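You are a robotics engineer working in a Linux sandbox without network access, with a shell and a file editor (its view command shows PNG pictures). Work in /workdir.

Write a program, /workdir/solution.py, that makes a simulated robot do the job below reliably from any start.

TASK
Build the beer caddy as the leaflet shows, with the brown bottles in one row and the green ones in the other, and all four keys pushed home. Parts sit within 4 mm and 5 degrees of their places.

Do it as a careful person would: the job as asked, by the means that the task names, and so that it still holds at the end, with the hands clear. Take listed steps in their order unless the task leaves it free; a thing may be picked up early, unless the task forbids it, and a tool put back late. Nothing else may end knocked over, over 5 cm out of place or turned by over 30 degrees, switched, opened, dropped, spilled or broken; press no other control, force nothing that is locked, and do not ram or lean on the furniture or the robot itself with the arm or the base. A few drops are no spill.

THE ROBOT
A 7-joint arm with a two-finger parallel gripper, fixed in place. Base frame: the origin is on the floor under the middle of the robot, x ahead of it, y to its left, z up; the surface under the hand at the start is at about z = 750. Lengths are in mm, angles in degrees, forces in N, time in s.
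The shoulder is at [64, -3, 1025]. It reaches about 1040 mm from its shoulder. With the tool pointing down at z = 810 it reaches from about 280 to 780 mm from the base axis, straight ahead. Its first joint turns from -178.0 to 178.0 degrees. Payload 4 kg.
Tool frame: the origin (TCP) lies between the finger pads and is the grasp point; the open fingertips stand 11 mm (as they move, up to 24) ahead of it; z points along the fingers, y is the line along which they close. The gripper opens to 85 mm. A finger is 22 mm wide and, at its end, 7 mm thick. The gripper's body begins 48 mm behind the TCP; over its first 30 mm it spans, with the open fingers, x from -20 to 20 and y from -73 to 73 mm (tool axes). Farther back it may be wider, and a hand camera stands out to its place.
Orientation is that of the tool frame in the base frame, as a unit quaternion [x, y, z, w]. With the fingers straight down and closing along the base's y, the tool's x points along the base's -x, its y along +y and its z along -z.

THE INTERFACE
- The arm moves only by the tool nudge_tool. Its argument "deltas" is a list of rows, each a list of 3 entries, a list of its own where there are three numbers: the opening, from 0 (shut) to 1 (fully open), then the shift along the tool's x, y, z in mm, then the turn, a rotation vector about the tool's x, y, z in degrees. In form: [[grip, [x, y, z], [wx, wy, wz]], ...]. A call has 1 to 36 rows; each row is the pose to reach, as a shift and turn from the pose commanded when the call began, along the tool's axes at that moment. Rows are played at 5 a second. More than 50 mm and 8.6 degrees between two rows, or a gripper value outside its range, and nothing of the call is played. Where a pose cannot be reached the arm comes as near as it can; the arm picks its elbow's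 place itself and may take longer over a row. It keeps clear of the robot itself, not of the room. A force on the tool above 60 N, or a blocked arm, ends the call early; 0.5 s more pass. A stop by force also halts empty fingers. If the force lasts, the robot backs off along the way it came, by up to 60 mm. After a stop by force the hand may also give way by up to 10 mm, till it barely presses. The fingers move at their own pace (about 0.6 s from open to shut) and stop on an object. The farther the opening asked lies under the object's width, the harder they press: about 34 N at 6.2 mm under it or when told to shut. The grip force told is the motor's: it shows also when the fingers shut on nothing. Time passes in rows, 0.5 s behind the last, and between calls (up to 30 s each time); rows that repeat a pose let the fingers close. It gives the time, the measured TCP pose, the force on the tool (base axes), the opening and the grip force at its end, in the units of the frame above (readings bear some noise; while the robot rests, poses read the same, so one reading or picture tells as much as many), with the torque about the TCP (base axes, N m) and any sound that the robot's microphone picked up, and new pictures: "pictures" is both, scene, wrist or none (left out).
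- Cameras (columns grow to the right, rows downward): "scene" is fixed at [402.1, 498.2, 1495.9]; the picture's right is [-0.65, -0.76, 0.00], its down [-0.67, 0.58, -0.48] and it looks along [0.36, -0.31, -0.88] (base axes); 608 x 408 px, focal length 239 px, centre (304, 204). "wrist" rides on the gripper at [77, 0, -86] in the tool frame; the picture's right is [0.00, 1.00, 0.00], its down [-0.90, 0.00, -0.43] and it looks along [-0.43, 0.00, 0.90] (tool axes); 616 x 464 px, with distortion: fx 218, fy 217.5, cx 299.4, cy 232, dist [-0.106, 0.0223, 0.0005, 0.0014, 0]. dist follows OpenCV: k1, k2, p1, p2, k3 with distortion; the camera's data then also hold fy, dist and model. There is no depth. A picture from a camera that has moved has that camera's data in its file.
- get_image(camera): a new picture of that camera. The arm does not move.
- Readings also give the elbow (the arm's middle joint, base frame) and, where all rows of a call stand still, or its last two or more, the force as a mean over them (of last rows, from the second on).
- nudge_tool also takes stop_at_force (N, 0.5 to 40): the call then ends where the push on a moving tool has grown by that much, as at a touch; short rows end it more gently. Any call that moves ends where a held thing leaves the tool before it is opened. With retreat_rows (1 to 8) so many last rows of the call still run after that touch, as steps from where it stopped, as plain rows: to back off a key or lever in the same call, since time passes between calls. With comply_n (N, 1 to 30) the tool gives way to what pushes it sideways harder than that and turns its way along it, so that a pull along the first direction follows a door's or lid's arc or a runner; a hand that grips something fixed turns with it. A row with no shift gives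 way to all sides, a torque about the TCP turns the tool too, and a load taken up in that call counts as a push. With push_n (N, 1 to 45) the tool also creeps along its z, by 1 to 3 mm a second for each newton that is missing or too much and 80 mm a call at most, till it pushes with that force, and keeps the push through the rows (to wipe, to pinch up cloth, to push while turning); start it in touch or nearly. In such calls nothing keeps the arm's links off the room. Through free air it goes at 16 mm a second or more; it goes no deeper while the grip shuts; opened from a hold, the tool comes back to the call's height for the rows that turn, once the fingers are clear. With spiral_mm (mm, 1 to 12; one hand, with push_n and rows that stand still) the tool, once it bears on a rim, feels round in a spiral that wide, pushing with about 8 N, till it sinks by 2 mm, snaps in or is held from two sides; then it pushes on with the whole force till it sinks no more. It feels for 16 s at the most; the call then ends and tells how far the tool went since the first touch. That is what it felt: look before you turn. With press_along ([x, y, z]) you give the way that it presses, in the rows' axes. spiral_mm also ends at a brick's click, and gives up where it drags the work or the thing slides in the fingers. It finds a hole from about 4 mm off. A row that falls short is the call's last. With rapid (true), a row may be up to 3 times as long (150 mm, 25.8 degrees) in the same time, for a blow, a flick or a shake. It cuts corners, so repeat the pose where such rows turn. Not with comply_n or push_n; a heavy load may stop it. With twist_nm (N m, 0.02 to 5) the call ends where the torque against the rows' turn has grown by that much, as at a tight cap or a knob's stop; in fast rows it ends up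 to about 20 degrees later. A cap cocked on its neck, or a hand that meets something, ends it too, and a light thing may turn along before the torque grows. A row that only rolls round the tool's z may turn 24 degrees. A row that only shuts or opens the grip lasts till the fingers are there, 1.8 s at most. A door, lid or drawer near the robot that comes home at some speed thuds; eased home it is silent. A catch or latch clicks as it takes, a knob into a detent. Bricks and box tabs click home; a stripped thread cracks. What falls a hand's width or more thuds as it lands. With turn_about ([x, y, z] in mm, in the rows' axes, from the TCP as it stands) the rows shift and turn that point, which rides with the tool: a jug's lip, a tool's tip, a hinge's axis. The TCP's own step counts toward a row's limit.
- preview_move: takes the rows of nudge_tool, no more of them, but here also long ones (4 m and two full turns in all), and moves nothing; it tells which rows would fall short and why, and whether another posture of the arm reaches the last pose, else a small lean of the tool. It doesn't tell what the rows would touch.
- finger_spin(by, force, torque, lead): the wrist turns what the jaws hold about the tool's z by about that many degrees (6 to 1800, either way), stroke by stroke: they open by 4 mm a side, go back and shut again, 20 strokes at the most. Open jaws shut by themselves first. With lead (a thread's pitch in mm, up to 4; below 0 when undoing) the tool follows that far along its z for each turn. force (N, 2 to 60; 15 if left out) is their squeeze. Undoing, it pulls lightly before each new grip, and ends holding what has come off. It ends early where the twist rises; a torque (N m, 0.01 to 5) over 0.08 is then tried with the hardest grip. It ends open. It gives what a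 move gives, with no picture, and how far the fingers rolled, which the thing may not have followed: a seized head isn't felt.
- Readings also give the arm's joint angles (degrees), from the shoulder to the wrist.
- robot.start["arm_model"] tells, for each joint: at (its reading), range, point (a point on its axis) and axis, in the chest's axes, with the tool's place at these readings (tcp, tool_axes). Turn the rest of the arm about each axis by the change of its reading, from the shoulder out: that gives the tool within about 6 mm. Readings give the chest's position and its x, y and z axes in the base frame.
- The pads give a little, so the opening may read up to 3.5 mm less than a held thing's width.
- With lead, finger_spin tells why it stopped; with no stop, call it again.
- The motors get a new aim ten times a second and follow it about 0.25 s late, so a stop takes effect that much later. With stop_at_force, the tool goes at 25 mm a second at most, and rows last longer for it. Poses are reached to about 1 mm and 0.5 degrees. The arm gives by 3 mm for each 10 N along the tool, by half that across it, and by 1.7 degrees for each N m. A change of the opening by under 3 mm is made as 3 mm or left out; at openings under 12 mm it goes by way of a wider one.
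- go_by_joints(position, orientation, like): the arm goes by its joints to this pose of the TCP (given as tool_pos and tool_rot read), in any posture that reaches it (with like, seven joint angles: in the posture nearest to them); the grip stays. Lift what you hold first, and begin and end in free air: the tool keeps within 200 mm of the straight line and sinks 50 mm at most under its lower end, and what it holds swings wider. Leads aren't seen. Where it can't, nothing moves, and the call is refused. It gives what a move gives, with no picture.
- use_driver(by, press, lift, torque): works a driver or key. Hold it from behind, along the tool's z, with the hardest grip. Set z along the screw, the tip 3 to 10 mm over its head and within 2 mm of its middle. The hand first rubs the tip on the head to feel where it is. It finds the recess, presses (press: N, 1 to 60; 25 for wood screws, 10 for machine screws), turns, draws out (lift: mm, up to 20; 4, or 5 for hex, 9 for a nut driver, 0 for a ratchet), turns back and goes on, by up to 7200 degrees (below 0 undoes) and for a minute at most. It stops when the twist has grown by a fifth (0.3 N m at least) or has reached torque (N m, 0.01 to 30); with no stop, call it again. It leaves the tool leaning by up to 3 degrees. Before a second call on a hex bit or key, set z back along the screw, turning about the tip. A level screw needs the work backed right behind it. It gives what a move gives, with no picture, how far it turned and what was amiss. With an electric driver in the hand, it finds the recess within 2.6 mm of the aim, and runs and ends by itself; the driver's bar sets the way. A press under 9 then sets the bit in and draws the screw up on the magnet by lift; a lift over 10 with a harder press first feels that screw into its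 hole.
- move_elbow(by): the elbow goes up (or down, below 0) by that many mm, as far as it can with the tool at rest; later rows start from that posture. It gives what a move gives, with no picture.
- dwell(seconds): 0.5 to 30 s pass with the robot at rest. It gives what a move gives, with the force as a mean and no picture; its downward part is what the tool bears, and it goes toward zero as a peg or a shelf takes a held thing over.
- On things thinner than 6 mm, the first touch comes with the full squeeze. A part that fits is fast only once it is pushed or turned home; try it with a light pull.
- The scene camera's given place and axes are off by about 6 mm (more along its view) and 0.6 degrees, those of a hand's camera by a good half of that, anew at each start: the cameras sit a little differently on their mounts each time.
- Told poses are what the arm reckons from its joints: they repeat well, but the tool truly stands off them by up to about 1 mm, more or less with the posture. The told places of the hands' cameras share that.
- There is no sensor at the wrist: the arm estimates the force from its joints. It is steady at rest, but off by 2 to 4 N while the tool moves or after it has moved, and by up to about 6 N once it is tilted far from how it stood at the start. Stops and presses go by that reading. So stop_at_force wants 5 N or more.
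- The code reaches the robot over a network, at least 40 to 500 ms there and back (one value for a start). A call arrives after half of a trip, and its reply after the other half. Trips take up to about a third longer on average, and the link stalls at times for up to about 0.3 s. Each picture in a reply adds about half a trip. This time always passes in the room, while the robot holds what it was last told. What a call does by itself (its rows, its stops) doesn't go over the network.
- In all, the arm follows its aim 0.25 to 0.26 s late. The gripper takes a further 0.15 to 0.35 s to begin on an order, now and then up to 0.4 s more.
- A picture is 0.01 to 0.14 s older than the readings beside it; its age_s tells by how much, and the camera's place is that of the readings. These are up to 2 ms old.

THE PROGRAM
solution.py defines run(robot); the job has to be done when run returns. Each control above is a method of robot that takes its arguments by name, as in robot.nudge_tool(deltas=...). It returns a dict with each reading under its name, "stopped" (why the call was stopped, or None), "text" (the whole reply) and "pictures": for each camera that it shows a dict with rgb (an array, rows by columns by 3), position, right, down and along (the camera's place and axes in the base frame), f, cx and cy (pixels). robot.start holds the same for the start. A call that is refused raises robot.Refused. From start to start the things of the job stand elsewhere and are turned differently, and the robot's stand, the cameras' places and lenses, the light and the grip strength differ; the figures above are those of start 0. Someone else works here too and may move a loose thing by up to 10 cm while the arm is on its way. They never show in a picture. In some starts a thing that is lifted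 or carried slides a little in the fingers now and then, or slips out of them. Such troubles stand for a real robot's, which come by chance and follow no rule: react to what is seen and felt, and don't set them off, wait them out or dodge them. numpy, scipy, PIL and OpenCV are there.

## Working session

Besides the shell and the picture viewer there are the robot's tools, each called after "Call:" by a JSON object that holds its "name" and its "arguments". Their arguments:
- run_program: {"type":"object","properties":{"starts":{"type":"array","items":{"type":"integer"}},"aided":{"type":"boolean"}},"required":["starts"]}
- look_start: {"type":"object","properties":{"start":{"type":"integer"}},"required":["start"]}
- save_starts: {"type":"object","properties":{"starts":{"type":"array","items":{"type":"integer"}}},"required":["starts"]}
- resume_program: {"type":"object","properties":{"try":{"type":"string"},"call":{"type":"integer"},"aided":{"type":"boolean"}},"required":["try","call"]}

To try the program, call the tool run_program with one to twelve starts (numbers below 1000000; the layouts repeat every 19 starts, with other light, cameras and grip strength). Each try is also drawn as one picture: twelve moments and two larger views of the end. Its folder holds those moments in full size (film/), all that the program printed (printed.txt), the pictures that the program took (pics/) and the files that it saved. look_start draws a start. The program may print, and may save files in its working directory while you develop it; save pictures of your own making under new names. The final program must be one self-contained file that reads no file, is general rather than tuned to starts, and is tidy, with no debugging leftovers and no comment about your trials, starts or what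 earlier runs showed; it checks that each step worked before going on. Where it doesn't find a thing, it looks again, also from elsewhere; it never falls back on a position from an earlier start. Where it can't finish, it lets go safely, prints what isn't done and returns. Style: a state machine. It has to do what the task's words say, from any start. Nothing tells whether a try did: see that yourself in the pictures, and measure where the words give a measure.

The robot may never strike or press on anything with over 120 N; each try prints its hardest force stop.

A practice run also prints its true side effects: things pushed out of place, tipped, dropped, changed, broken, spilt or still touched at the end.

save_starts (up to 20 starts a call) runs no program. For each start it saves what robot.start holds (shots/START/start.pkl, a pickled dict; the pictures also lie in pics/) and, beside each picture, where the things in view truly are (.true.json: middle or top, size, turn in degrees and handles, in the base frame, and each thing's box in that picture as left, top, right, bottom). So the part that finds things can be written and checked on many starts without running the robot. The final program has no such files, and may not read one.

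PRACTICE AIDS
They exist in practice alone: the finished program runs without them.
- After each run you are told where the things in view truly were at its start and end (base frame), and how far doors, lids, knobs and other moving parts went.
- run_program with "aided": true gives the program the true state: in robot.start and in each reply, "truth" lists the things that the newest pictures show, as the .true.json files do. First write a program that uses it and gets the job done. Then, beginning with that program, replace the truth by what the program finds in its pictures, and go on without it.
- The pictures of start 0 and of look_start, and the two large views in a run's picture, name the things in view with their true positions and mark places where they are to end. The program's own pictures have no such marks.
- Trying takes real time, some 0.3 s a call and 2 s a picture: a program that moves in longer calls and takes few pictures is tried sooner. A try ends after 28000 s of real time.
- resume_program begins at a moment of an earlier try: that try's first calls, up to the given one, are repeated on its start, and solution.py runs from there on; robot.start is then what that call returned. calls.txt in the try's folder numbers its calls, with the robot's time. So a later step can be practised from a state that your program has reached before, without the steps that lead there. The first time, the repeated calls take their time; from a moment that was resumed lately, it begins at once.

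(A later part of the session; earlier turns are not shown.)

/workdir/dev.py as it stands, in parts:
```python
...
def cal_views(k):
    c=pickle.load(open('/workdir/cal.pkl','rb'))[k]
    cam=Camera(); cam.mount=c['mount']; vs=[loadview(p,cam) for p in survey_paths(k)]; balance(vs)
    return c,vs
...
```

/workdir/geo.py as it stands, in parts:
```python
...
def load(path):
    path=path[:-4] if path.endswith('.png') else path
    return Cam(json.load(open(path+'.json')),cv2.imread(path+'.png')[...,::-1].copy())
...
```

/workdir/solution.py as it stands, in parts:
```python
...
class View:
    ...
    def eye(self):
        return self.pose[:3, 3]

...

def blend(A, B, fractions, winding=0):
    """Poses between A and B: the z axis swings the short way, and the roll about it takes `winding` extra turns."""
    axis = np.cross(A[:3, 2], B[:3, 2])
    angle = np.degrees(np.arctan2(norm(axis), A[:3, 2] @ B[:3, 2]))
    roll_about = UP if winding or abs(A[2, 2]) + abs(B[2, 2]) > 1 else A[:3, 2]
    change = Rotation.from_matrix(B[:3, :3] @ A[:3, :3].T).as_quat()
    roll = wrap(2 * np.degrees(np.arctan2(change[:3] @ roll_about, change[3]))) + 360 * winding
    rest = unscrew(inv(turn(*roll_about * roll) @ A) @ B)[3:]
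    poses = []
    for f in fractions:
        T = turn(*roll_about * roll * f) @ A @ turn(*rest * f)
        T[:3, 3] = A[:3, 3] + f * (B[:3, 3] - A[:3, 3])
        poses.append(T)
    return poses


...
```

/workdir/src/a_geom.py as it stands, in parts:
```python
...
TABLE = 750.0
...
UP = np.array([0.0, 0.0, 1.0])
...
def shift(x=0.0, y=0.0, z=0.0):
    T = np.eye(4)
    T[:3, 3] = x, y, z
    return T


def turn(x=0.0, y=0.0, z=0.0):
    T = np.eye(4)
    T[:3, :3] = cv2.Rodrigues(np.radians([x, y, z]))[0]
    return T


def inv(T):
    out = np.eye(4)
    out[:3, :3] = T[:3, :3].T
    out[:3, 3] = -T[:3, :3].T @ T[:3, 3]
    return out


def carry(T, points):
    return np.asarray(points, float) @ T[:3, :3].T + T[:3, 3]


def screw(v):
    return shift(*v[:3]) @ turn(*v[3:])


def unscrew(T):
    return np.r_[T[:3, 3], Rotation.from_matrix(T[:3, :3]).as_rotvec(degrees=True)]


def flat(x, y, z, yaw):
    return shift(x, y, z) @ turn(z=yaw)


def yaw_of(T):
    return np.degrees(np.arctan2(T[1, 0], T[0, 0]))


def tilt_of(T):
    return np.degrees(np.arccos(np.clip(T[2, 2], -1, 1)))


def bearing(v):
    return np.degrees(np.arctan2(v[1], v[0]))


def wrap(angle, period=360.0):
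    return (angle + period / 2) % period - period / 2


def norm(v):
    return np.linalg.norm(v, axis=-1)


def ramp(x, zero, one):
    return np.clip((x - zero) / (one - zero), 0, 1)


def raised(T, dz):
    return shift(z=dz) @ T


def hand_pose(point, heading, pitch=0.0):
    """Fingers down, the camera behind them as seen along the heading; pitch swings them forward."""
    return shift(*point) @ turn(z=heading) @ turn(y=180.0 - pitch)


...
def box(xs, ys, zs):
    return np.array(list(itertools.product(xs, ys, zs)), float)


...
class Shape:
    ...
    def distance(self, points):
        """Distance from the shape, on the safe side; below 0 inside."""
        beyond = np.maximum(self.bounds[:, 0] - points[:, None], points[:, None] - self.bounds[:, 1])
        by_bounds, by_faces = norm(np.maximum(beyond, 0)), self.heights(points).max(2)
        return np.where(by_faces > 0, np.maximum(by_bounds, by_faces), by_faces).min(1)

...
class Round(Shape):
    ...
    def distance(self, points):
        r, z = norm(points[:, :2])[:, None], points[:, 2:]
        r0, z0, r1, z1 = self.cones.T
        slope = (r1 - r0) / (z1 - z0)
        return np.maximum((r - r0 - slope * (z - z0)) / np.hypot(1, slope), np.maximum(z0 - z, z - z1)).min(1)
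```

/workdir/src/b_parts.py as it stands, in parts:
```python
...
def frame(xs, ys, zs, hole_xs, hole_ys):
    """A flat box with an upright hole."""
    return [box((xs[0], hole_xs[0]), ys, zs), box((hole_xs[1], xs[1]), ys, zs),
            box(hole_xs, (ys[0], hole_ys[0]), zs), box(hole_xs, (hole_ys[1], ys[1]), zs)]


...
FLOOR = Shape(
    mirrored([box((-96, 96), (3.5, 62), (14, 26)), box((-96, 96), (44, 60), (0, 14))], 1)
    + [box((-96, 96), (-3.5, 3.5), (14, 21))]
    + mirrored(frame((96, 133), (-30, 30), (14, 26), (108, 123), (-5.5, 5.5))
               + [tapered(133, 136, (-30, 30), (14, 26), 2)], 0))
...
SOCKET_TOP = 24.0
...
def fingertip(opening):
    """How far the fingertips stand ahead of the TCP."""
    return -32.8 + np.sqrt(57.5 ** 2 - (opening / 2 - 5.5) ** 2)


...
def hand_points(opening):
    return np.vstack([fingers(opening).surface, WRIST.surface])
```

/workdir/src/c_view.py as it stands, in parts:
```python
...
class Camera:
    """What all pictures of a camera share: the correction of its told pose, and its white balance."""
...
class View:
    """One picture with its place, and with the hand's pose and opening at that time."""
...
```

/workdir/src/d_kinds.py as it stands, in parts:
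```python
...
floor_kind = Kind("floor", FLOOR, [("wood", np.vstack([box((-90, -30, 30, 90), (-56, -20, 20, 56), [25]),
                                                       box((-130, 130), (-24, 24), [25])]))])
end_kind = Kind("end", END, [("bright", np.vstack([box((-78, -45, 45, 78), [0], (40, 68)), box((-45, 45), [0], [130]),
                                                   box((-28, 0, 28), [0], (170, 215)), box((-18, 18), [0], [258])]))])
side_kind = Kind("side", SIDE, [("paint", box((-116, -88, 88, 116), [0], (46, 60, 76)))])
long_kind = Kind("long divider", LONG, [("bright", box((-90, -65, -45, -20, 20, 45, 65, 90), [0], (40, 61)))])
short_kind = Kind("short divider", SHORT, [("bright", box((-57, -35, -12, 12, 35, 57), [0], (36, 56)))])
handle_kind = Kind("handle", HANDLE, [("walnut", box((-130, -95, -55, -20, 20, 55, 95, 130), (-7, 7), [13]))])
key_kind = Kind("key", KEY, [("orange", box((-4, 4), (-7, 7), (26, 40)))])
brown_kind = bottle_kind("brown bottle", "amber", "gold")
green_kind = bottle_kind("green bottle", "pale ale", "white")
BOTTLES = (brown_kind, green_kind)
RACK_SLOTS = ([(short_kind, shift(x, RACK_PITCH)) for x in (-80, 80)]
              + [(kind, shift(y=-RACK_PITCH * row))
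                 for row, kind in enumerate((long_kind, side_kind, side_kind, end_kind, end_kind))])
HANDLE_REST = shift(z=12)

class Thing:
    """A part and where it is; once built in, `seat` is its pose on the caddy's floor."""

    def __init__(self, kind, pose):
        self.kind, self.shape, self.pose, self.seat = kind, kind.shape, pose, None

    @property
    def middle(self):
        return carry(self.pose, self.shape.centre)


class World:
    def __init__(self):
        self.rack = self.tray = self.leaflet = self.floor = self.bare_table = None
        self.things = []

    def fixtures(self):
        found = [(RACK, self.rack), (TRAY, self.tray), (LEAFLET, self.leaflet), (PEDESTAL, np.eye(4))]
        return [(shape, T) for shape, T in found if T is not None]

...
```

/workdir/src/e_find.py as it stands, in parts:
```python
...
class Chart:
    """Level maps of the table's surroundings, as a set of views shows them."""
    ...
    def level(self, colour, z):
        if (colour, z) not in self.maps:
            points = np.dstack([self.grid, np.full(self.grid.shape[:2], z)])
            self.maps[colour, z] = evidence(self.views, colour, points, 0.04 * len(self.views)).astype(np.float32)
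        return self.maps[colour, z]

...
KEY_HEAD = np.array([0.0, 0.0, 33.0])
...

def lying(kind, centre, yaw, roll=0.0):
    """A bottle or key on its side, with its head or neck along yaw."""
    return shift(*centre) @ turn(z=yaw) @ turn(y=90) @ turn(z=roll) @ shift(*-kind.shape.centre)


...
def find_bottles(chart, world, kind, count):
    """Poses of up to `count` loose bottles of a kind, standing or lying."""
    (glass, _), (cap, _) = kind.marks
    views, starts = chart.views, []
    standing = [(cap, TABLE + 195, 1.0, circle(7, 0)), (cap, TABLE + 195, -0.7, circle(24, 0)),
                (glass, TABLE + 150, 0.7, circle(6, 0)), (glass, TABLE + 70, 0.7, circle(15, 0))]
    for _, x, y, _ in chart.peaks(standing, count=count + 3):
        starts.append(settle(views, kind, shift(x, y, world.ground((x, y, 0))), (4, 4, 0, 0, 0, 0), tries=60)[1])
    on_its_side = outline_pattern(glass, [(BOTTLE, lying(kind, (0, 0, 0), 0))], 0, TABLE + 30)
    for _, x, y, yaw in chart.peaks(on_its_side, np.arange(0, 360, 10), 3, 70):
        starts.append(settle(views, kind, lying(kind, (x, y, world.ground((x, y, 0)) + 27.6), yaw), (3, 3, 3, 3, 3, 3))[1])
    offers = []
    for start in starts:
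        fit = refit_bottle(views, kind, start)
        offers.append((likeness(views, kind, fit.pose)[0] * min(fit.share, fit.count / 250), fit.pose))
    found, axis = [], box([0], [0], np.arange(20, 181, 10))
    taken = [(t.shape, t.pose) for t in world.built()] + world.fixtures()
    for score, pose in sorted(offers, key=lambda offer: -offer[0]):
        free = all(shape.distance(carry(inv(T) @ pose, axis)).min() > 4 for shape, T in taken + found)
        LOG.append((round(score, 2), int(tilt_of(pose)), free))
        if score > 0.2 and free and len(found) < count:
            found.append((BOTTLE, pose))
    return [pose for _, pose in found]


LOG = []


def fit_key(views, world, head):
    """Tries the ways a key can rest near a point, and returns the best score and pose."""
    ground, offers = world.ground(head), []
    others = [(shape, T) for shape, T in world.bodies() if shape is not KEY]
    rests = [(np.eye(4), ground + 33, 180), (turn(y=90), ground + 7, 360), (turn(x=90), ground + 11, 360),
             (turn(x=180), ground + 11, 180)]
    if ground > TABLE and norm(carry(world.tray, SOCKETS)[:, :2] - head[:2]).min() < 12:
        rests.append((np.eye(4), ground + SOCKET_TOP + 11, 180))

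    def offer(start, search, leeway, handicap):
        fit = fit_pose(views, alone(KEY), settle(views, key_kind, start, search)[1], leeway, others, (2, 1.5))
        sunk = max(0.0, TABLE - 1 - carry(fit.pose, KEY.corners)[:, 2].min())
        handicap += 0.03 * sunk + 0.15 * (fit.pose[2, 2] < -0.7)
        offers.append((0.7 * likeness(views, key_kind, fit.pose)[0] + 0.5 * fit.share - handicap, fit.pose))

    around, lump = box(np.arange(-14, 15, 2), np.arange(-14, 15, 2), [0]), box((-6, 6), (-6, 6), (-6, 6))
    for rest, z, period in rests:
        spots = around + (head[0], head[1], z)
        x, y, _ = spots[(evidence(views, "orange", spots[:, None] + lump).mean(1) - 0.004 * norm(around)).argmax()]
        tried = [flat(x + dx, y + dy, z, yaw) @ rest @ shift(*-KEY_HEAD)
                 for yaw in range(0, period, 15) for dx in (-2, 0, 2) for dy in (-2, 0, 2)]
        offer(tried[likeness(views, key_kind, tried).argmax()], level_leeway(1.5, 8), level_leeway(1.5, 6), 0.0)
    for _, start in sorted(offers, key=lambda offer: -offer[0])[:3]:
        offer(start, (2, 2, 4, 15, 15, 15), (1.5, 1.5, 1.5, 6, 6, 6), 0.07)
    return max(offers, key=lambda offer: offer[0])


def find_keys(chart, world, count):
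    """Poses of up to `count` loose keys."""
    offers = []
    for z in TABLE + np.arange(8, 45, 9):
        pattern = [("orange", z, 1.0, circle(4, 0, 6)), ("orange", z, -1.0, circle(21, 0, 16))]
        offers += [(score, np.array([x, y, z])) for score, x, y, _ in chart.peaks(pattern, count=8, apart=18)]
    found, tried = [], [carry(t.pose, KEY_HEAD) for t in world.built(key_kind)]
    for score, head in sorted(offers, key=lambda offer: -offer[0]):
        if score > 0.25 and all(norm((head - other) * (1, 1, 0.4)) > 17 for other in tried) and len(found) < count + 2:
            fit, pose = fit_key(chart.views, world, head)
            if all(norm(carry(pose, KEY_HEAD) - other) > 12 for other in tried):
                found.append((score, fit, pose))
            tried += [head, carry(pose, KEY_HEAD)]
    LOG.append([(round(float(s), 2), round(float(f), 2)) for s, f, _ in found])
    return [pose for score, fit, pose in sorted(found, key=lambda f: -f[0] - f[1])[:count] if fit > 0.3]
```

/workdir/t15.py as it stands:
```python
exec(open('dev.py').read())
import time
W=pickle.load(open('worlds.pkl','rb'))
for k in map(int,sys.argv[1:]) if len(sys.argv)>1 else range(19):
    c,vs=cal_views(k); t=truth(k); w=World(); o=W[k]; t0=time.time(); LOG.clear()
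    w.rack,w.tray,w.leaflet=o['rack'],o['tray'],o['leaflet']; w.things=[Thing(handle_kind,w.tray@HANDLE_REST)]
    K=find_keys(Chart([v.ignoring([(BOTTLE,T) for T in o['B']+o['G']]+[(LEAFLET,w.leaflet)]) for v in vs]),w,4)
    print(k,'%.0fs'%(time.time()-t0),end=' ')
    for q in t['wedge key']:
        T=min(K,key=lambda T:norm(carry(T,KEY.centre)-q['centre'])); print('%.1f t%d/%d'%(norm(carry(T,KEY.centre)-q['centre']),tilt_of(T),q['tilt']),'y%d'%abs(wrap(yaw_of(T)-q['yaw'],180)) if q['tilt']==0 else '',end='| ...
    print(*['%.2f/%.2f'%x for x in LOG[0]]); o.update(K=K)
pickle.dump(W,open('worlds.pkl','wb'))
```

```bash
cd /workdir
python3 - <<'E'
s=open('/workdir/src/e_find.py').read()
s=s.replace('LOG = []\n\n\n','').replace("        LOG.append((round(score, 2), int(tilt_of(pose)), free))\n","")
i=s.index("    found, tried = [], [carry(t.pose, KEY_HEAD)")
s=s[:i]+'''    found, tried = [], [carry(t.pose, KEY_HEAD) for t in world.built(key_kind)]
    for score, head in sorted(offers, key=lambda offer: -offer[0]):
        if score > 0.55 and all(norm((head - other) * (1, 1, 0.4)) > 17 for other in tried) and len(found) <= count:
            fit, pose = fit_key(chart.views, world, head)
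            if all(norm(carry(pose, KEY_HEAD) - other) > 12 for other in tried):
                found.append((score + fit, pose))
            tried += [head, carry(pose, KEY_HEAD)]
    return [pose for _, pose in sorted(found, key=lambda offer: -offer[0])[:count]]
'''
s=s.replace('''        rests.append((np.eye(4), ground + SOCKET_TOP + 11, 180))''','''        rests[0] = np.eye(4), ground + SOCKET_TOP + 11, 180''')
open('/workdir/src/e_find.py','w').write(s)

s=open('/workdir/src/d_kinds.py').read()
s=s.replace('''class Thing:
''','''class Grasp:
    """The tool's pose in a part's frame, given by the middle of the fingertips."""

    def __init__(self, tip, heading, pitch, width, cost, gap=8.0):
        self.hold = hand_pose(tip, heading, pitch) @ shift(z=-fingertip(width))
        self.width, self.cost = width, cost
        self.opening = int(min(width + 2 * gap, 85))


def edge_grasps(top, width, xs, depths, pitches):
    return [Grasp((x, 0, top - depth), 0, pitch, width, abs(x) / 30 + abs(pitch) / 15 + (max(depths) - depth) / 10)
            for x in xs for depth in depths for pitch in pitches]


def key_grasps():
    """Grasps of the head across either side: in its middle, or keeping off the plane of one face and of the shoulder."""
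    grasps = []
    for heading, width, half in ((0, 22, 7), (90, 14, 11)):
        for lean in (0, 15, 25, 32, 40, 50, 60, 70, 80, 90):
            sin, cos = np.sin(np.radians(lean)), np.cos(np.radians(lean))
            tips = [((2.5 - half + 11 * cos, 24.5 + 11 * sin), 0.6)] + [((-7 * sin, 33 - 7 * cos), 0.0)] * (lean < 45)
            for (out, z), cost in tips:
                tip = carry(turn(z=heading), (out, 0, z))
                grasps += [Grasp(tip, heading + 180, lean, width, cost, 6), Grasp(tip, heading, -lean, width, cost + 0.2, 6)]
    return grasps


PITCHES = (0, 12, -12, 24, -24, 36, -36)
floor_kind.grasps = [Grasp((x + 12 * np.sin(np.radians(pitch)), 0, 10), 0, pitch, 60, abs(pitch) / 15)
                     for x in (-117, 117) for pitch in PITCHES]
end_kind.grasps = [Grasp((20 * np.sin(np.radians(pitch)), 0, 246 - 20 * np.cos(np.radians(pitch))), 0, pitch, 12,
                         abs(pitch) / 15) for pitch in PITCHES]
side_kind.grasps = edge_grasps(80, 9, (0, 25, -25), [28], PITCHES)
long_kind.grasps = edge_grasps(65, 6, (0, 15, -15), [24], PITCHES)
short_kind.grasps = edge_grasps(60, 6, (-22, 22, -30, 30, -38, 38), (13, 20), (0, 20, -20, 28, -28, 36, -36))
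handle_kind.grasps = [Grasp((-113 - 11 * np.cos(np.radians(pitch)) + abs(pitch) / 10, 0, -1), 0, pitch, 22,
                            abs(pitch - 25) / 12) for pitch in (0, 12, 20, 28, 36, 45)]
key_kind.grasps = key_grasps()
brown_kind.grasps = green_kind.grasps = (
    [Grasp((14 * np.sin(np.radians(pitch)), 0, 176 - 14 * np.cos(np.radians(pitch))), 0, pitch, 28, abs(pitch) / 15, 12)
     for pitch in PITCHES]
    + [Grasp((-12 * np.sin(np.radians(lean)), 0, 78 - 12 * np.cos(np.radians(lean))), 0, -lean, 55, 3, 12)
       for lean in (70, 80, 90, 105, 120)])


class Thing:
''')
open('/workdir/src/d_kinds.py','w').write(s)
E
cat > src/f_arm.py <<'E'


# ---------------------------------------------------------------- the arm

SHOULDER = np.array([60.0, 0.0, 1025.0])
UPPER_ARM, FOREARM, HAND_LENGTH = 420.8, 314.3, 309.5
ROLL_LIMIT = 168.0
FULL_OPENING = 85.0


def posture(T):
    """For the elbow-up arm at a tool pose: room to its limits (about degrees), the last joint's angle, the elbow."""
    wrist = T[:3, 3] - HAND_LENGTH * T[:3, 2] - SHOULDER
    span = norm(wrist)
    if not 255 < span < 722 or norm(wrist[:2]) < 150:
        return -1.0, 0.0, SHOULDER
    bend = np.arccos((span ** 2 - UPPER_ARM ** 2 - FOREARM ** 2) / (2 * UPPER_ARM * FOREARM))
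    lean = np.arccos(wrist[2] / span) - np.arcsin(FOREARM * np.sin(bend) / span)
    swing = turn(z=bearing(wrist))
    R = (swing @ turn(y=np.degrees(lean + bend)))[:3, :3].T @ T[:3, :3] * (-1, -1, 1)
    twist, nod, roll = np.degrees([-np.arctan2(R[1, 2], R[0, 2]), np.arccos(np.clip(R[2, 2], -1, 1)),
                                   -np.arctan2(R[2, 1], -R[2, 0])])
    room = min((span - 255) / 2, (722 - span) / 2, 140 - abs(twist), nod - 10, 114 - nod)
    return room, roll, SHOULDER + carry(swing, UPPER_ARM * np.array([np.sin(lean), 0, np.cos(lean)]))


def reach_room(poses, roll=0.0):
    """The least room to the arm's limits along some poses, with the last joint going on from `roll`."""
    least, limit = 99.0, None
    for T in poses:
        room, angle, _ = posture(T)
        roll += wrap(angle - roll)
        if limit is None:
            limit = ROLL_LIMIT if roll == angle and len(poses) < 0 else ROLL_LIMIT
        least = min(least, room, limit - abs(roll))
        if least < 0:
            break
    return least


def blend(A, B, fractions, winding=0):
    """Poses between A and B. The turn about the upright takes `winding` extra rounds."""
    change = Rotation.from_matrix(B[:3, :3] @ A[:3, :3].T).as_quat()
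    roll = wrap(2 * np.degrees(np.arctan2(change[2], change[3]))) + 360 * winding
    rest = unscrew(inv(turn(z=roll) @ A) @ B)[3:]
    poses = []
    for f in fractions:
        T = turn(z=roll * f) @ A @ turn(*rest * f)
        T[:3, 3] = A[:3, 3] + f * (B[:3, 3] - A[:3, 3])
        poses.append(T)
    return poses


def leg(A, B, step=40.0, winding=0, degrees=8.0):
    """Evenly spaced poses from A (left out) to B, no farther apart than a row may be."""
    probe = blend(A, B, (0.0, 0.01), winding)
    angle = 100 * norm(unscrew(inv(probe[0]) @ probe[1])[3:])
    count = max(1, int(np.ceil(max(norm(B[:3, 3] - A[:3, 3]) / step, angle / degrees) - 1e-6)))
    return blend(A, B, np.arange(1, count + 1) / count, winding)


def chain(poses, step):
    return poses[:1] + [T for A, B in zip(poses, poses[1:]) for T in leg(A, B, step)]


class Arm:
    """Moves the tool to poses in the base frame, and keeps the newest readings.

    Rows count from the commanded pose, which the robot doesn't tell; `aim` is a running estimate of it.
    """

    def __init__(self, robot):
        self.robot, self.camera = robot, Camera()
        self.opening = FULL_OPENING
        self.read(robot.start)
        self.forget_aim()

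    def read(self, reply):
        self.reply = reply
        self.pose = shift(*reply["tool_pos"])
        self.pose[:3, :3] = Rotation.from_quat(reply["tool_rot"]).as_matrix()
        self.force = np.array(reply["ft_force"], float)
        self.width = float(reply["gripper_width"])
        self.roll = float(reply["joint angles"][-1])

    def forget_aim(self):
        self.aim, self.doubt = self.pose.copy(), np.array([3.0, 0.4]) ** 2

    def learn_aim(self):
        """Draws the estimate toward the measured pose; for a tool that touches nothing."""
        gain = self.doubt / (self.doubt + np.array([0.4, 0.08]) ** 2)
        self.aim = self.aim @ screw(np.repeat(gain, 3) * unscrew(inv(self.aim) @ self.pose))
        self.doubt = (1 - gain) * self.doubt + np.array([0.15, 0.02]) ** 2

    def play(self, poses, opening=None, free=False, **options):
        """Plays the poses as rows. Returns False if the arm was stopped or fell short."""
        if opening is not None:
            self.opening = float(np.clip(opening, 0, FULL_OPENING))
        for first in range(0, len(poses), 36):
            batch = poses[first:first + 36]
            rows = [unscrew(inv(self.aim) @ T) for T in batch]
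            self.read(self.robot.nudge_tool(
                deltas=[[self.opening / FULL_OPENING, row[:3].tolist(), row[3:].tolist()] for row in rows],
                pictures="none", **options))
            self.fell_short = "out of reach" in self.reply["text"]
            if self.reply["stopped"] or self.fell_short:
                self.forget_aim()
                return False
            self.doubt[0] += self.doubt[1] * np.radians(norm(rows[-1][:3])) ** 2
            self.aim = batch[-1].copy()
        if free:
            self.learn_aim()
        return True

    def move(self, *goals, step=40.0, **options):
        return self.play(chain([self.aim, *goals], step)[1:] + [goals[-1]], **options)

    def grip(self, opening):
        self.play([self.aim], opening)
        self.doubt[0] += 1.0

    def view(self):
        return View(self.robot.get_image(camera="wrist")["pictures"]["wrist"], self.camera, self.pose.copy(), self.width)
E
python3 - <<'E'
s=open('/workdir/src/f_arm.py').read()
i=s.index('def reach_room'); j=s.index('def blend')
s=s[:i]+'''def reach_room(poses, roll=None):
    """The least room to the arm's limits along some poses. Given the last joint's angle now, the first pose is the
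    present one, and the way is only asked not to lead farther beyond a limit than that is."""
    least, allowance = 99.0, None
    for T in poses:
        room, angle, _ = posture(T)
        start = roll is not None and allowance is None
        roll = angle if roll is None else roll + wrap(angle - roll)
        rooms = np.array([room, ROLL_LIMIT - abs(roll)])
        if allowance is None:
            allowance = np.maximum(0.0, 6.0 - rooms) * start
        least = min(least, np.min(rooms + allowance))
        if least < 0:
            break
    return least


'''+s[j:]
open('/workdir/src/f_arm.py','w').write(s)
E
cat > src/g_plan.py <<'E'


# ---------------------------------------------------------------- planning

STANDOFF = 50.0
FAR = 30.0


class Space:
    """The table and a list of bodies, to keep things clear of."""

    def __init__(self, bodies):
        self.bodies = [(shape, inv(T)) for shape, T in bodies]
        corners = [carry(T, shape.corners) for shape, T in bodies]
        self.low = np.array([c.min(0) for c in corners]).reshape(-1, 3)
        self.high = np.array([c.max(0) for c in corners]).reshape(-1, 3)

    def clearance(self, points, enough=FAR, table=True):
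        """The least distance of the points from anything, up to `enough`."""
        low, high = points.min(0), points.max(0)
        least = min(enough, low[2] - TABLE) if table else enough
        for index in np.flatnonzero(np.all((self.low < high + least) & (self.high > low - least), 1)):
            shape, back = self.bodies[index]
            local = carry(back, points)
            near = np.all((local > shape.low - least) & (local < shape.high + least), 1)
            if near.any():
                least = min(least, shape.distance(local[near]).min())
            if least < 0:
                break
        return least

    def hand_clearance(self, poses, opening, enough=FAR, least=0.0):
        """The hand's and the forearm's clearance along some poses; the search ends once it is under `least`."""
        for T in poses:
            enough = self.clearance(carry(T, hand_points(opening)), enough)
            if enough >= least and T[2, 3] - HAND_LENGTH * T[2, 2] < TABLE + 380:
                forearm = np.linspace(T[:3, 3] - HAND_LENGTH * T[:3, 2], posture(T)[2], 8)[:6]
                enough = self.clearance(forearm, enough + 75) - 75
            if enough < least:
                break
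        return enough


class Step:
    """A part's way to its seat, in the caddy's frame. It looks at way[-2]; `entries` are the distances from the
    seat at which it has to slip into something."""

    def __init__(self, kind, title, way, entries):
        self.kind, self.title, self.way, self.entries = kind, title, way, entries


def leaflet_steps():
    """The jobs in the leaflet's order. Each is a list of alternative steps, of which one has to be done."""
    def key(title, spin, z):
        seat = turn(z=spin) @ shift(115.3, 0, z - 22)
        return [Step(key_kind, title, [seat @ shift(22, 0, 55), seat @ shift(2, 0, 28), seat], [22])]

    def bottle(kind, x, y):
        return [Step(kind, kind.name, [shift(0.5 * x, 1.3 * y, 240), shift(0.5 * x, 1.3 * y, 135), shift(x, y, 124),
                                       shift(x, y, 26)], [89, 60])]

    jobs = [[Step(end_kind, "end", [turn(z=spin) @ flat(x, 0, z, 90) for x, z in ((165, 45), (150, 4), (102, 0))], [40])]
            for spin in (0, 180)]
    jobs += [key("floor key", spin, 26) for spin in (0, 180)]
    jobs += [[Step(side_kind, "side", [shift(0, s * 90, 150), shift(0, s * 67.5, 122), shift(0, s * 67.5, 35)], [40])]
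             for s in (1, -1)]
    jobs += [[Step(long_kind, "long divider", [flat(0, 0, 285, 20), flat(0, 0, 50, 20), shift(z=36), shift(z=21)], [5])]]
    jobs += [[Step(short_kind, "short divider", [flat(0.3 * x, 0, 215, 90), flat(0.3 * x, 0, 135, 90), flat(x, 0, 122, 90),
                                                 flat(x, 0, 26, 90)], [89, 30])] for x in (32.2, -32.2)]
    jobs += [bottle(kind, x, y) for kind, y in zip(BOTTLES, (33, -33)) for x in (65.6, -65.6, 0)]
    jobs += [[Step(handle_kind, "handle", [turn(z=spin) @ shift(x, 0, z) for x, z in ((275, 250), (254, 238.1), (0, 238.1))],
                   [244, 40]) for spin in (0, 180)]]
    return jobs + [key("handle key", spin, 254) for spin in (0, 180)]


def strain(poses, room, clearance, wanted):
    """What speaks against working at these tool poses."""
    lean = np.degrees(np.arccos(-poses[0][2, 2]))
    return (lean / 40) ** 2 + 3 * ramp(room, 35, 0) ** 2 + 4 * ramp(clearance, wanted, 1) ** 2


def nearest_first(kind, pose, grasp):
    """The part's pose under each of its symmetries, with the tool's pose; the most upright and relaxed ones first."""
    offers = []
    for spin in kind.symmetries:
        T = pose @ spin @ grasp.hold
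        room = reach_room([T]) if T[2, 2] < 0.05 else -1
        if room > 2:
            offers.append((strain([T], room, FAR, 9), spin))
    return sorted(offers, key=lambda offer: offer[0])


def best_hold(kind, way, grasp, space, body=None):
    """The best (cost, symmetry) for holding a part by a grasp along a way, and for the open hand at the way's end."""
    best = np.inf, None
    tight = 1.5 if kind is key_kind else 2.5
    for bound, spin in nearest_first(kind, way[-1], grasp):
        if bound >= best[0]:
            break
        held = [T @ spin @ grasp.hold for T in reversed(way)]
        away = [held[0] @ shift(z=-back) for back in np.linspace(0, STANDOFF, 5)]
        clearance = space.hand_clearance(away[:1], grasp.opening, 9, tight)
        room = reach_room(away[:0:-1] + held) if clearance >= tight else -1
        if room > 2:
            clearance = space.hand_clearance(away[1:], grasp.opening, clearance, tight)
            clearance = space.hand_clearance(held, grasp.width, clearance, tight)
            cost = strain(held, room, clearance, 3 * tight)
            if clearance >= tight and cost < best[0]:
                best = cost, spin
    return best


def lift_way(kind, pose):
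    """A loose part's way up from where it is, last pose first."""
    return [raised(pose, dz) for dz in ((0,) if kind is floor_kind else (45, 30, 15, 0))]


class Holds:
    """The grasps that work along a way, found as they are asked for."""

    def __init__(self, kind, way, space):
        self.kind, self.way, self.space, self.known = kind, way, space, {}

    def __call__(self, grasp):
        if grasp not in self.known:
            self.known[grasp] = best_hold(self.kind, self.way, grasp, self.space)
        return self.known[grasp]

    def ranked(self, grasps=None):
        return sorted((g for g in grasps or self.kind.grasps if self(g)[1] is not None), key=lambda g: g.cost + self(g)[0])


def shared_grasp(first, second, grasps, bound=np.inf):
    """The cheapest (cost, grasp) that works at both places."""
    best = bound, None
    for grasp in sorted(grasps, key=lambda g: g.cost):
        if grasp.cost + first(grasp)[0] < best[0] and grasp.cost + first(grasp)[0] + second(grasp)[0] < best[0]:
            best = grasp.cost + first(grasp)[0] + second(grasp)[0], grasp
    return best


def step_holds(step, caddy, space):
    return Holds(step.kind, chain([caddy @ T for T in step.way], 16), space)


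def on_bare_table(world, points):
    cells = np.round((points[:, :2] - world.chart.low) / world.chart.cell).astype(int)
    return np.all((cells >= 0) & (cells < world.table.shape[::-1])) and world.table[cells[:, 1], cells[:, 0]].all()


def choose_site(world, jobs):
    """Places for the caddy at which all steps can be done, the best first."""
    bodies = world.bodies([world.floor] + [t for t in world.things if t.kind in BOTTLES and tilt_of(t.pose) > 45])
    space, offers = Space(bodies), []
    stages = [(0, 1.0), (1, 1.0), (2, 1.5), (3, 1.5), (15, 1.0), (7, 0.5), (8, 0.5), (16, 0.5), (17, 0.5)]
    plan = box(np.linspace(-165, 165, 34), np.linspace(-92, 92, 19), [12])
    middle = (carry(world.rack, (0, 66, 0))[1] + carry(world.tray, (0, -80, 0))[1]) / 2
    for x, y, yaw in box(range(370, 621, 25), middle + np.arange(-60, 61, 20), range(0, 180, 12)):
        site = flat(x, y, TABLE, yaw)
        clearance = space.clearance(carry(site, plan), 40, False)
        if clearance > 5 and on_bare_table(world, carry(site, plan)):
            offers.append((2 * ramp(clearance, 40, 5) ** 2 + norm(site[:2, 3] - world.floor.pose[:2, 3]) / 400, site))
    sites = []
    for cost, site in sorted(offers, key=lambda offer: offer[0]):
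        bound = min([c for c, _ in sites] + [np.inf])
        for index, weight in stages:
            if cost >= bound:
                break
            built = [(FLOOR, site)] + [(job[0].kind.shape, site @ job[0].way[-1]) for job in jobs[:index]]
            there = Space((bodies if index < 15 else world.fixtures()) + built)
            best = np.inf
            for step in jobs[index]:
                holds = step_holds(step, site, there)
                best = shared_grasp(holds, lambda grasp: (0.0,), step.kind.grasps, best)[0]
            cost += weight * best
        if cost < bound:
            sites.append((cost, site))
    return [site for _, site in reversed(sites)]


def route(start, roll, goal, space, opening, load=None):
    """Rows from one tool pose to another that keep the hand, and the points of its load, clear of everything."""
    def clearance(T, enough):
        enough = space.hand_clearance([T], opening, enough, enough)
        return enough if load is None or enough < 0 else space.clearance(carry(T, load), enough)

    ends = [(T[:3, 3], space.hand_clearance([T], opening)) for T in (start, goal)]
    if load is not None:
        ends = [(at, space.clearance(carry(T, load), gap)) for (at, gap), T in zip(ends, (start, goal))]

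    def free(A, B, winding=0):
        poses = leg(A, B, 18, winding, 5.0)
        for T in poses[2::4] + poses[0::4] + poses[1::2]:
            wanted = min([22.0] + [gap - 2 + 0.15 * norm(T[:3, 3] - at) for at, gap in ends])
            if clearance(T, wanted) < wanted:
                return False
        return True

    def escapes(T, roll, chance, count):
        """Poses that the tool gets to from T, going up and in."""
        inward = T[:3, 3] * (1, 1, 0) * (460 / norm(T[:2, 3]) - 1)
        upright = hand_pose(T[:3, 3], bearing(T[:3, 1]) - 90)
        found = [[T]]
        for dz, pull, right in itertools.product((60, 130, 210, 300), (0.0, 0.7), (0.0, 1.0)):
            if right and T[2, 2] < -0.99 or pull and norm(inward) < 60:
                continue
            via = shift(*pull * inward + dz * UP + count * chance.normal(0, (35, 35, 15))) @ blend(T, upright, [right])[0]
            for way in ([T, via], [T, raised(T, dz / 2), via], [T, T @ shift(z=-dz / 2), via]):
                if reach_room(chain(way, 60), roll) >= 0 and all(map(free, way, way[1:])):
                    found.append(way)
                    break
        return found

    chance = np.random.default_rng(1)
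    if reach_room([start] + leg(start, goal), roll) >= 0 and free(start, goal):
        return leg(start, goal)
    for attempt in range(4):
        pairs = itertools.product(escapes(start, roll, chance, attempt), escapes(goal, None, chance, attempt))
        for out, back in sorted(pairs, key=lambda p: norm(np.diff([T[:3, 3] for T in p[0] + p[1][::-1]], axis=0)).sum()):
            for winding in (0, 1, -1):
                across = leg(out[-1], back[-1], 40, winding)
                rows = chain(out, 40) + [out[-1]] + across + chain(back[::-1], 40)
                if reach_room(rows, roll) >= 0 and free(out[-1], back[-1], winding):
                    return rows[1:]
    return None
E
python3 - <<'E'
s=open('/workdir/src/d_kinds.py').read()
s=s.replace("self.rack = self.tray = self.leaflet = self.floor = self.bare_table = None","self.rack = self.tray = self.leaflet = self.floor = self.chart = self.table = None")
open('/workdir/src/d_kinds.py','w').write(s)
s=open('/workdir/src/e_find.py').read()
s=s.replace('''def lying(kind''','''def find_table(chart):
    """A map of the cells that are well within the table's top."""
    green = cv2.morphologyEx((chart.level("table", TABLE) > 0.6).astype(np.uint8), cv2.MORPH_OPEN, np.ones((7, 7)))
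    table = np.zeros_like(green)
    cv2.fillConvexPoly(table, cv2.convexHull(cv2.findNonZero(green)), 1)
    return cv2.erode(table, np.ones((7, 7)), borderValue=0) > 0


def lying(kind''')
open('/workdir/src/e_find.py','w').write(s)
E
cat >> dev.py <<'E'
def load_world(k):
    o=pickle.load(open('/workdir/worlds.pkl','rb'))[k]; w=World(); w.rack,w.tray,w.leaflet=o['rack'],o['tray'],o['leaflet']
    w.floor=Thing(floor_kind,o['F']); w.floor.seat=np.eye(4)
    w.things=[w.floor,Thing(handle_kind,w.tray@HANDLE_REST)]+[Thing(kd,w.rack@T) for kd,T in RACK_SLOTS]+[Thing(kd,T) for kd,n in ((brown_kind,'B'),(green_kind,'G'),(key_kind,'K')) for T in o[n]]
    w.chart=Chart(cal_views(k)[1]); w.table=find_table(w.chart); return w
E
cat > t16.py <<'E'
exec(open('dev.py').read())
import time
for k in map(int,sys.argv[1:]):
    w=load_world(k); jobs=leaflet_steps(); t0=time.time(); S=choose_site(w,jobs)
    ys,xs=np.nonzero(w.table)
    print(k,'%.0fs'%(time.time()-t0),'table x',190+3*xs.min(),190+3*xs.max(),'y',3*ys.min()-750,3*ys.max()-750,[(int(s[0,3]),int(s[1,3]),round(yaw_of(s))) for s in S])
E
timeout 550 python3 t16.py 0
```

```text
0 26s table x 334 1039 y -534 738 []
```

```bash
cd /workdir && ls && wc -l src/*.py && cat src/a_geom.py
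```

```text
cal.pkl
colours.pkl
dbg.py
dev.py
e1.py
e2.py
e3.py
e4.py
e5.py
geo.py
lib0.py
mk.sh
mont.py
mount0.npy
pics
runs
shots
solution.py
src
start0
sv
t1.py
t10.py
t11.py
t12.py
t13.py
t14.py
t15.py
t16.py
t2.py
t3.py
t4.py
t5.py
t6.py
t7.py
t8.py
t9.py
up.py
v
worlds.pkl
  219 src/a_geom.py
   96 src/b_parts.py
  223 src/c_view.py
  123 src/d_kinds.py
  259 src/e_find.py
  126 src/f_arm.py
  225 src/g_plan.py
 1271 total
import copy
import functools
import itertools

import cv2
import numpy as np
from scipy import ndimage
from scipy.spatial import ConvexHull
from scipy.spatial.transform import Rotation

TABLE = 750.0
BOARD = 8.0
UP = np.array([0.0, 0.0, 1.0])


# ---------------------------------------------------------------- poses (4 x 4, mm, degrees)

def shift(x=0.0, y=0.0, z=0.0):
    T = np.eye(4)
    T[:3, 3] = x, y, z
    return T


def turn(x=0.0, y=0.0, z=0.0):
    T = np.eye(4)
    T[:3, :3] = cv2.Rodrigues(np.radians([x, y, z]))[0]
    return T


def inv(T):
    out = np.eye(4)
    out[:3, :3] = T[:3, :3].T
    out[:3, 3] = -T[:3, :3].T @ T[:3, 3]
    return out


def carry(T, points):
    return np.asarray(points, float) @ T[:3, :3].T + T[:3, 3]


def screw(v):
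    return shift(*v[:3]) @ turn(*v[3:])


def unscrew(T):
    return np.r_[T[:3, 3], Rotation.from_matrix(T[:3, :3]).as_rotvec(degrees=True)]


def flat(x, y, z, yaw):
    return shift(x, y, z) @ turn(z=yaw)


def yaw_of(T):
    return np.degrees(np.arctan2(T[1, 0], T[0, 0]))


def tilt_of(T):
    return np.degrees(np.arccos(np.clip(T[2, 2], -1, 1)))


def bearing(v):
    return np.degrees(np.arctan2(v[1], v[0]))


def wrap(angle, period=360.0):
    return (angle + period / 2) % period - period / 2


def norm(v):
    return np.linalg.norm(v, axis=-1)


def ramp(x, zero, one):
    return np.clip((x - zero) / (one - zero), 0, 1)


def raised(T, dz):
    return shift(z=dz) @ T


def hand_pose(point, heading, pitch=0.0):
    """Fingers down, the camera behind them as seen along the heading; pitch swings them forward."""
    return shift(*point) @ turn(z=heading) @ turn(y=180.0 - pitch)


# ---------------------------------------------------------------- shapes

def box(xs, ys, zs):
    return np.array(list(itertools.product(xs, ys, zs)), float)


def plate(outline, thickness):
    """A convex outline in x and z, with its thickness along y."""
    return np.array([(x, y, z) for x, z in outline for y in (-thickness / 2, thickness / 2)], float)


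def mirrored(solids, axis):
    flip = np.ones(3)
    flip[axis] = -1
    return list(solids) + [s * flip for s in solids]


def circle(radius, z, count=12):
    angles = np.linspace(0, 2 * np.pi, count, endpoint=False)
    return np.c_[radius * np.cos(angles), radius * np.sin(angles), np.full(count, float(z))]


def hull_of(corners):
    """Face planes and edges of a convex solid."""
    equations = ConvexHull(corners).equations
    planes = equations[np.unique(np.round(equations, 4) + 0.0, axis=0, return_index=True)[1]]
    touching = np.abs(corners @ planes[:, :3].T + planes[:, 3]) < 1e-3
    edges = [(corners[i], corners[j]) for i, j in itertools.combinations(range(len(corners)), 2)
             if np.sum(touching[i] & touching[j]) >= 2 and norm(corners[i] - corners[j]) > 1e-3]
    return planes, edges


def skin(solid, spacing):
    """Points all over a convex solid's surface."""
    planes, edges = hull_of(solid)
    points = [np.linspace(a, b, int(norm(b - a) / spacing) + 2) for a, b in edges]
    for plane in planes:
        face = solid[np.abs(solid @ plane[:3] + plane[3]) < 1e-3]
        middle = face.mean(0)
        axes = np.linalg.svd(face - middle)[2][:2]
        steps = np.arange(-12, 13) * 2.0 * spacing
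        grid = middle + box(steps, steps, [0])[:, :2] @ axes
        points.append(grid[(grid @ planes[:, :3].T + planes[:, 3]).max(1) < 1e-3])
    return np.unique(np.round(np.vstack(points), 1), axis=0)


class Shape:
    """A union of convex solids."""

    def __init__(self, solids, spacing=3.0):
        self.solids, self.spacing = solids, spacing
        self.hulls = [hull_of(s) for s in solids]
        most = max(len(p) for p, _ in self.hulls)
        self.planes = np.array([p[np.arange(most) % len(p)] for p, _ in self.hulls])
        self.bounds = np.array([(s.min(0), s.max(0)) for s in solids])
        self.corners = np.vstack(solids)
        self.low, self.high = self.corners.min(0), self.corners.max(0)
        self.centre = (self.low + self.high) / 2
        self.radius = norm(self.high - self.low) / 2

    def surface(self):
        return np.vstack([skin(s, 3 * self.spacing) for s in self.solids])

    def creases(self):
        """Points along the edges that show, and the edges' directions there."""
        points, ways = [], []
        for a, b in (edge for _, edges in self.hulls for edge in edges):
            length = norm(b - a)
            if length < 3.5:
                continue
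            count = int((length - 2.5) / self.spacing) + 1
            way = (b - a) / length
            on_edge = (a + b) / 2 + (np.arange(count) - (count - 1) / 2)[:, None] * self.spacing * way
            u = np.cross(way, [0.3, 0.5, 0.81])
            u /= norm(u)
            ring = circle(0.2, 0, 24) @ np.array([u, np.cross(way, u), way])
            inside = self.heights((on_edge[:, None] + ring).reshape(-1, 3)).max(2).min(1) < 1e-6
            filled = inside.reshape(count, -1).mean(1)
            real = (np.abs(filled - 0.5) > 0.09) & (filled < 0.95)
            points.append(on_edge[real])
            ways.append(np.tile(way, (real.sum(), 1)))
        return np.vstack(points), np.vstack(ways)

    def edges(self, eye):
        return self.creases

    def heights(self, points):
        flat_planes = self.planes.reshape(-1, 4)
        return (points @ flat_planes[:, :3].T + flat_planes[:, 3]).reshape(len(points), *self.planes.shape[:2])

    def distance(self, points):
        """Distance from the shape, on the safe side; below 0 inside."""
        beyond = np.maximum(self.bounds[:, 0] - points[:, None], points[:, None] - self.bounds[:, 1])
        by_bounds, by_faces = norm(np.maximum(beyond, 0)), self.heights(points).max(2)
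        return np.where(by_faces > 0, np.maximum(by_bounds, by_faces), by_faces).min(1)

    def hides(self, eye, points, grow=-0.05):
        """Whether the shape lies between the eye and each point."""
        at_eye = self.heights(eye[None]) - grow
        slope = self.heights(points) - grow - at_eye
        slope[np.abs(slope) < 1e-9] = 1e-9
        crossing = -at_eye / slope
        enter = np.where(slope < 0, crossing, 0.0).max(2)
        leave = np.where(slope > 0, crossing, 1.0).min(2)
        return (np.maximum(enter, 0.0) < np.minimum(leave, 1.0)).any(1)


class Round(Shape):
    """A stack of cut cones (r0, z0, r1, z1) round the z axis, with some rims (r, z) that show as edges."""

    def __init__(self, cones, rims):
        super().__init__([np.vstack([circle(r0, z0), circle(r1, z1)]) for r0, z0, r1, z1 in cones], 4.0)
        self.cones, self.rims = np.array(cones, float), np.vstack([circle(r, z, 36) for r, z in rims])

    def edges(self, eye):
        points, ways = [self.rims], [np.cross(UP, self.rims) / norm(self.rims[:, :2])[:, None]]
        for r0, z0, r1, z1 in self.cones:
            slope = (r1 - r0) / (z1 - z0)
            facing = (r0 + slope * (eye[2] - z0)) / max(norm(eye[:2]), 1e-6)
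            if abs(facing) < 0.98 and z1 - z0 > 8:
                heights = np.arange(z0 + 3, z1 - 2, self.spacing)[:, None]
                for angle in np.arctan2(eye[1], eye[0]) + np.arccos(facing) * np.array([1, -1]):
                    out = np.array([np.cos(angle), np.sin(angle), 0])
                    points.append((r0 + slope * (heights - z0)) * out + heights * UP)
                    ways.append(np.tile((UP + slope * out) / np.hypot(1, slope), (len(heights), 1)))
        return np.vstack(points), np.vstack(ways)

    def distance(self, points):
        r, z = norm(points[:, :2])[:, None], points[:, 2:]
        r0, z0, r1, z1 = self.cones.T
        slope = (r1 - r0) / (z1 - z0)
        return np.maximum((r - r0 - slope * (z - z0)) / np.hypot(1, slope), np.maximum(z0 - z, z - z1)).min(1)
```

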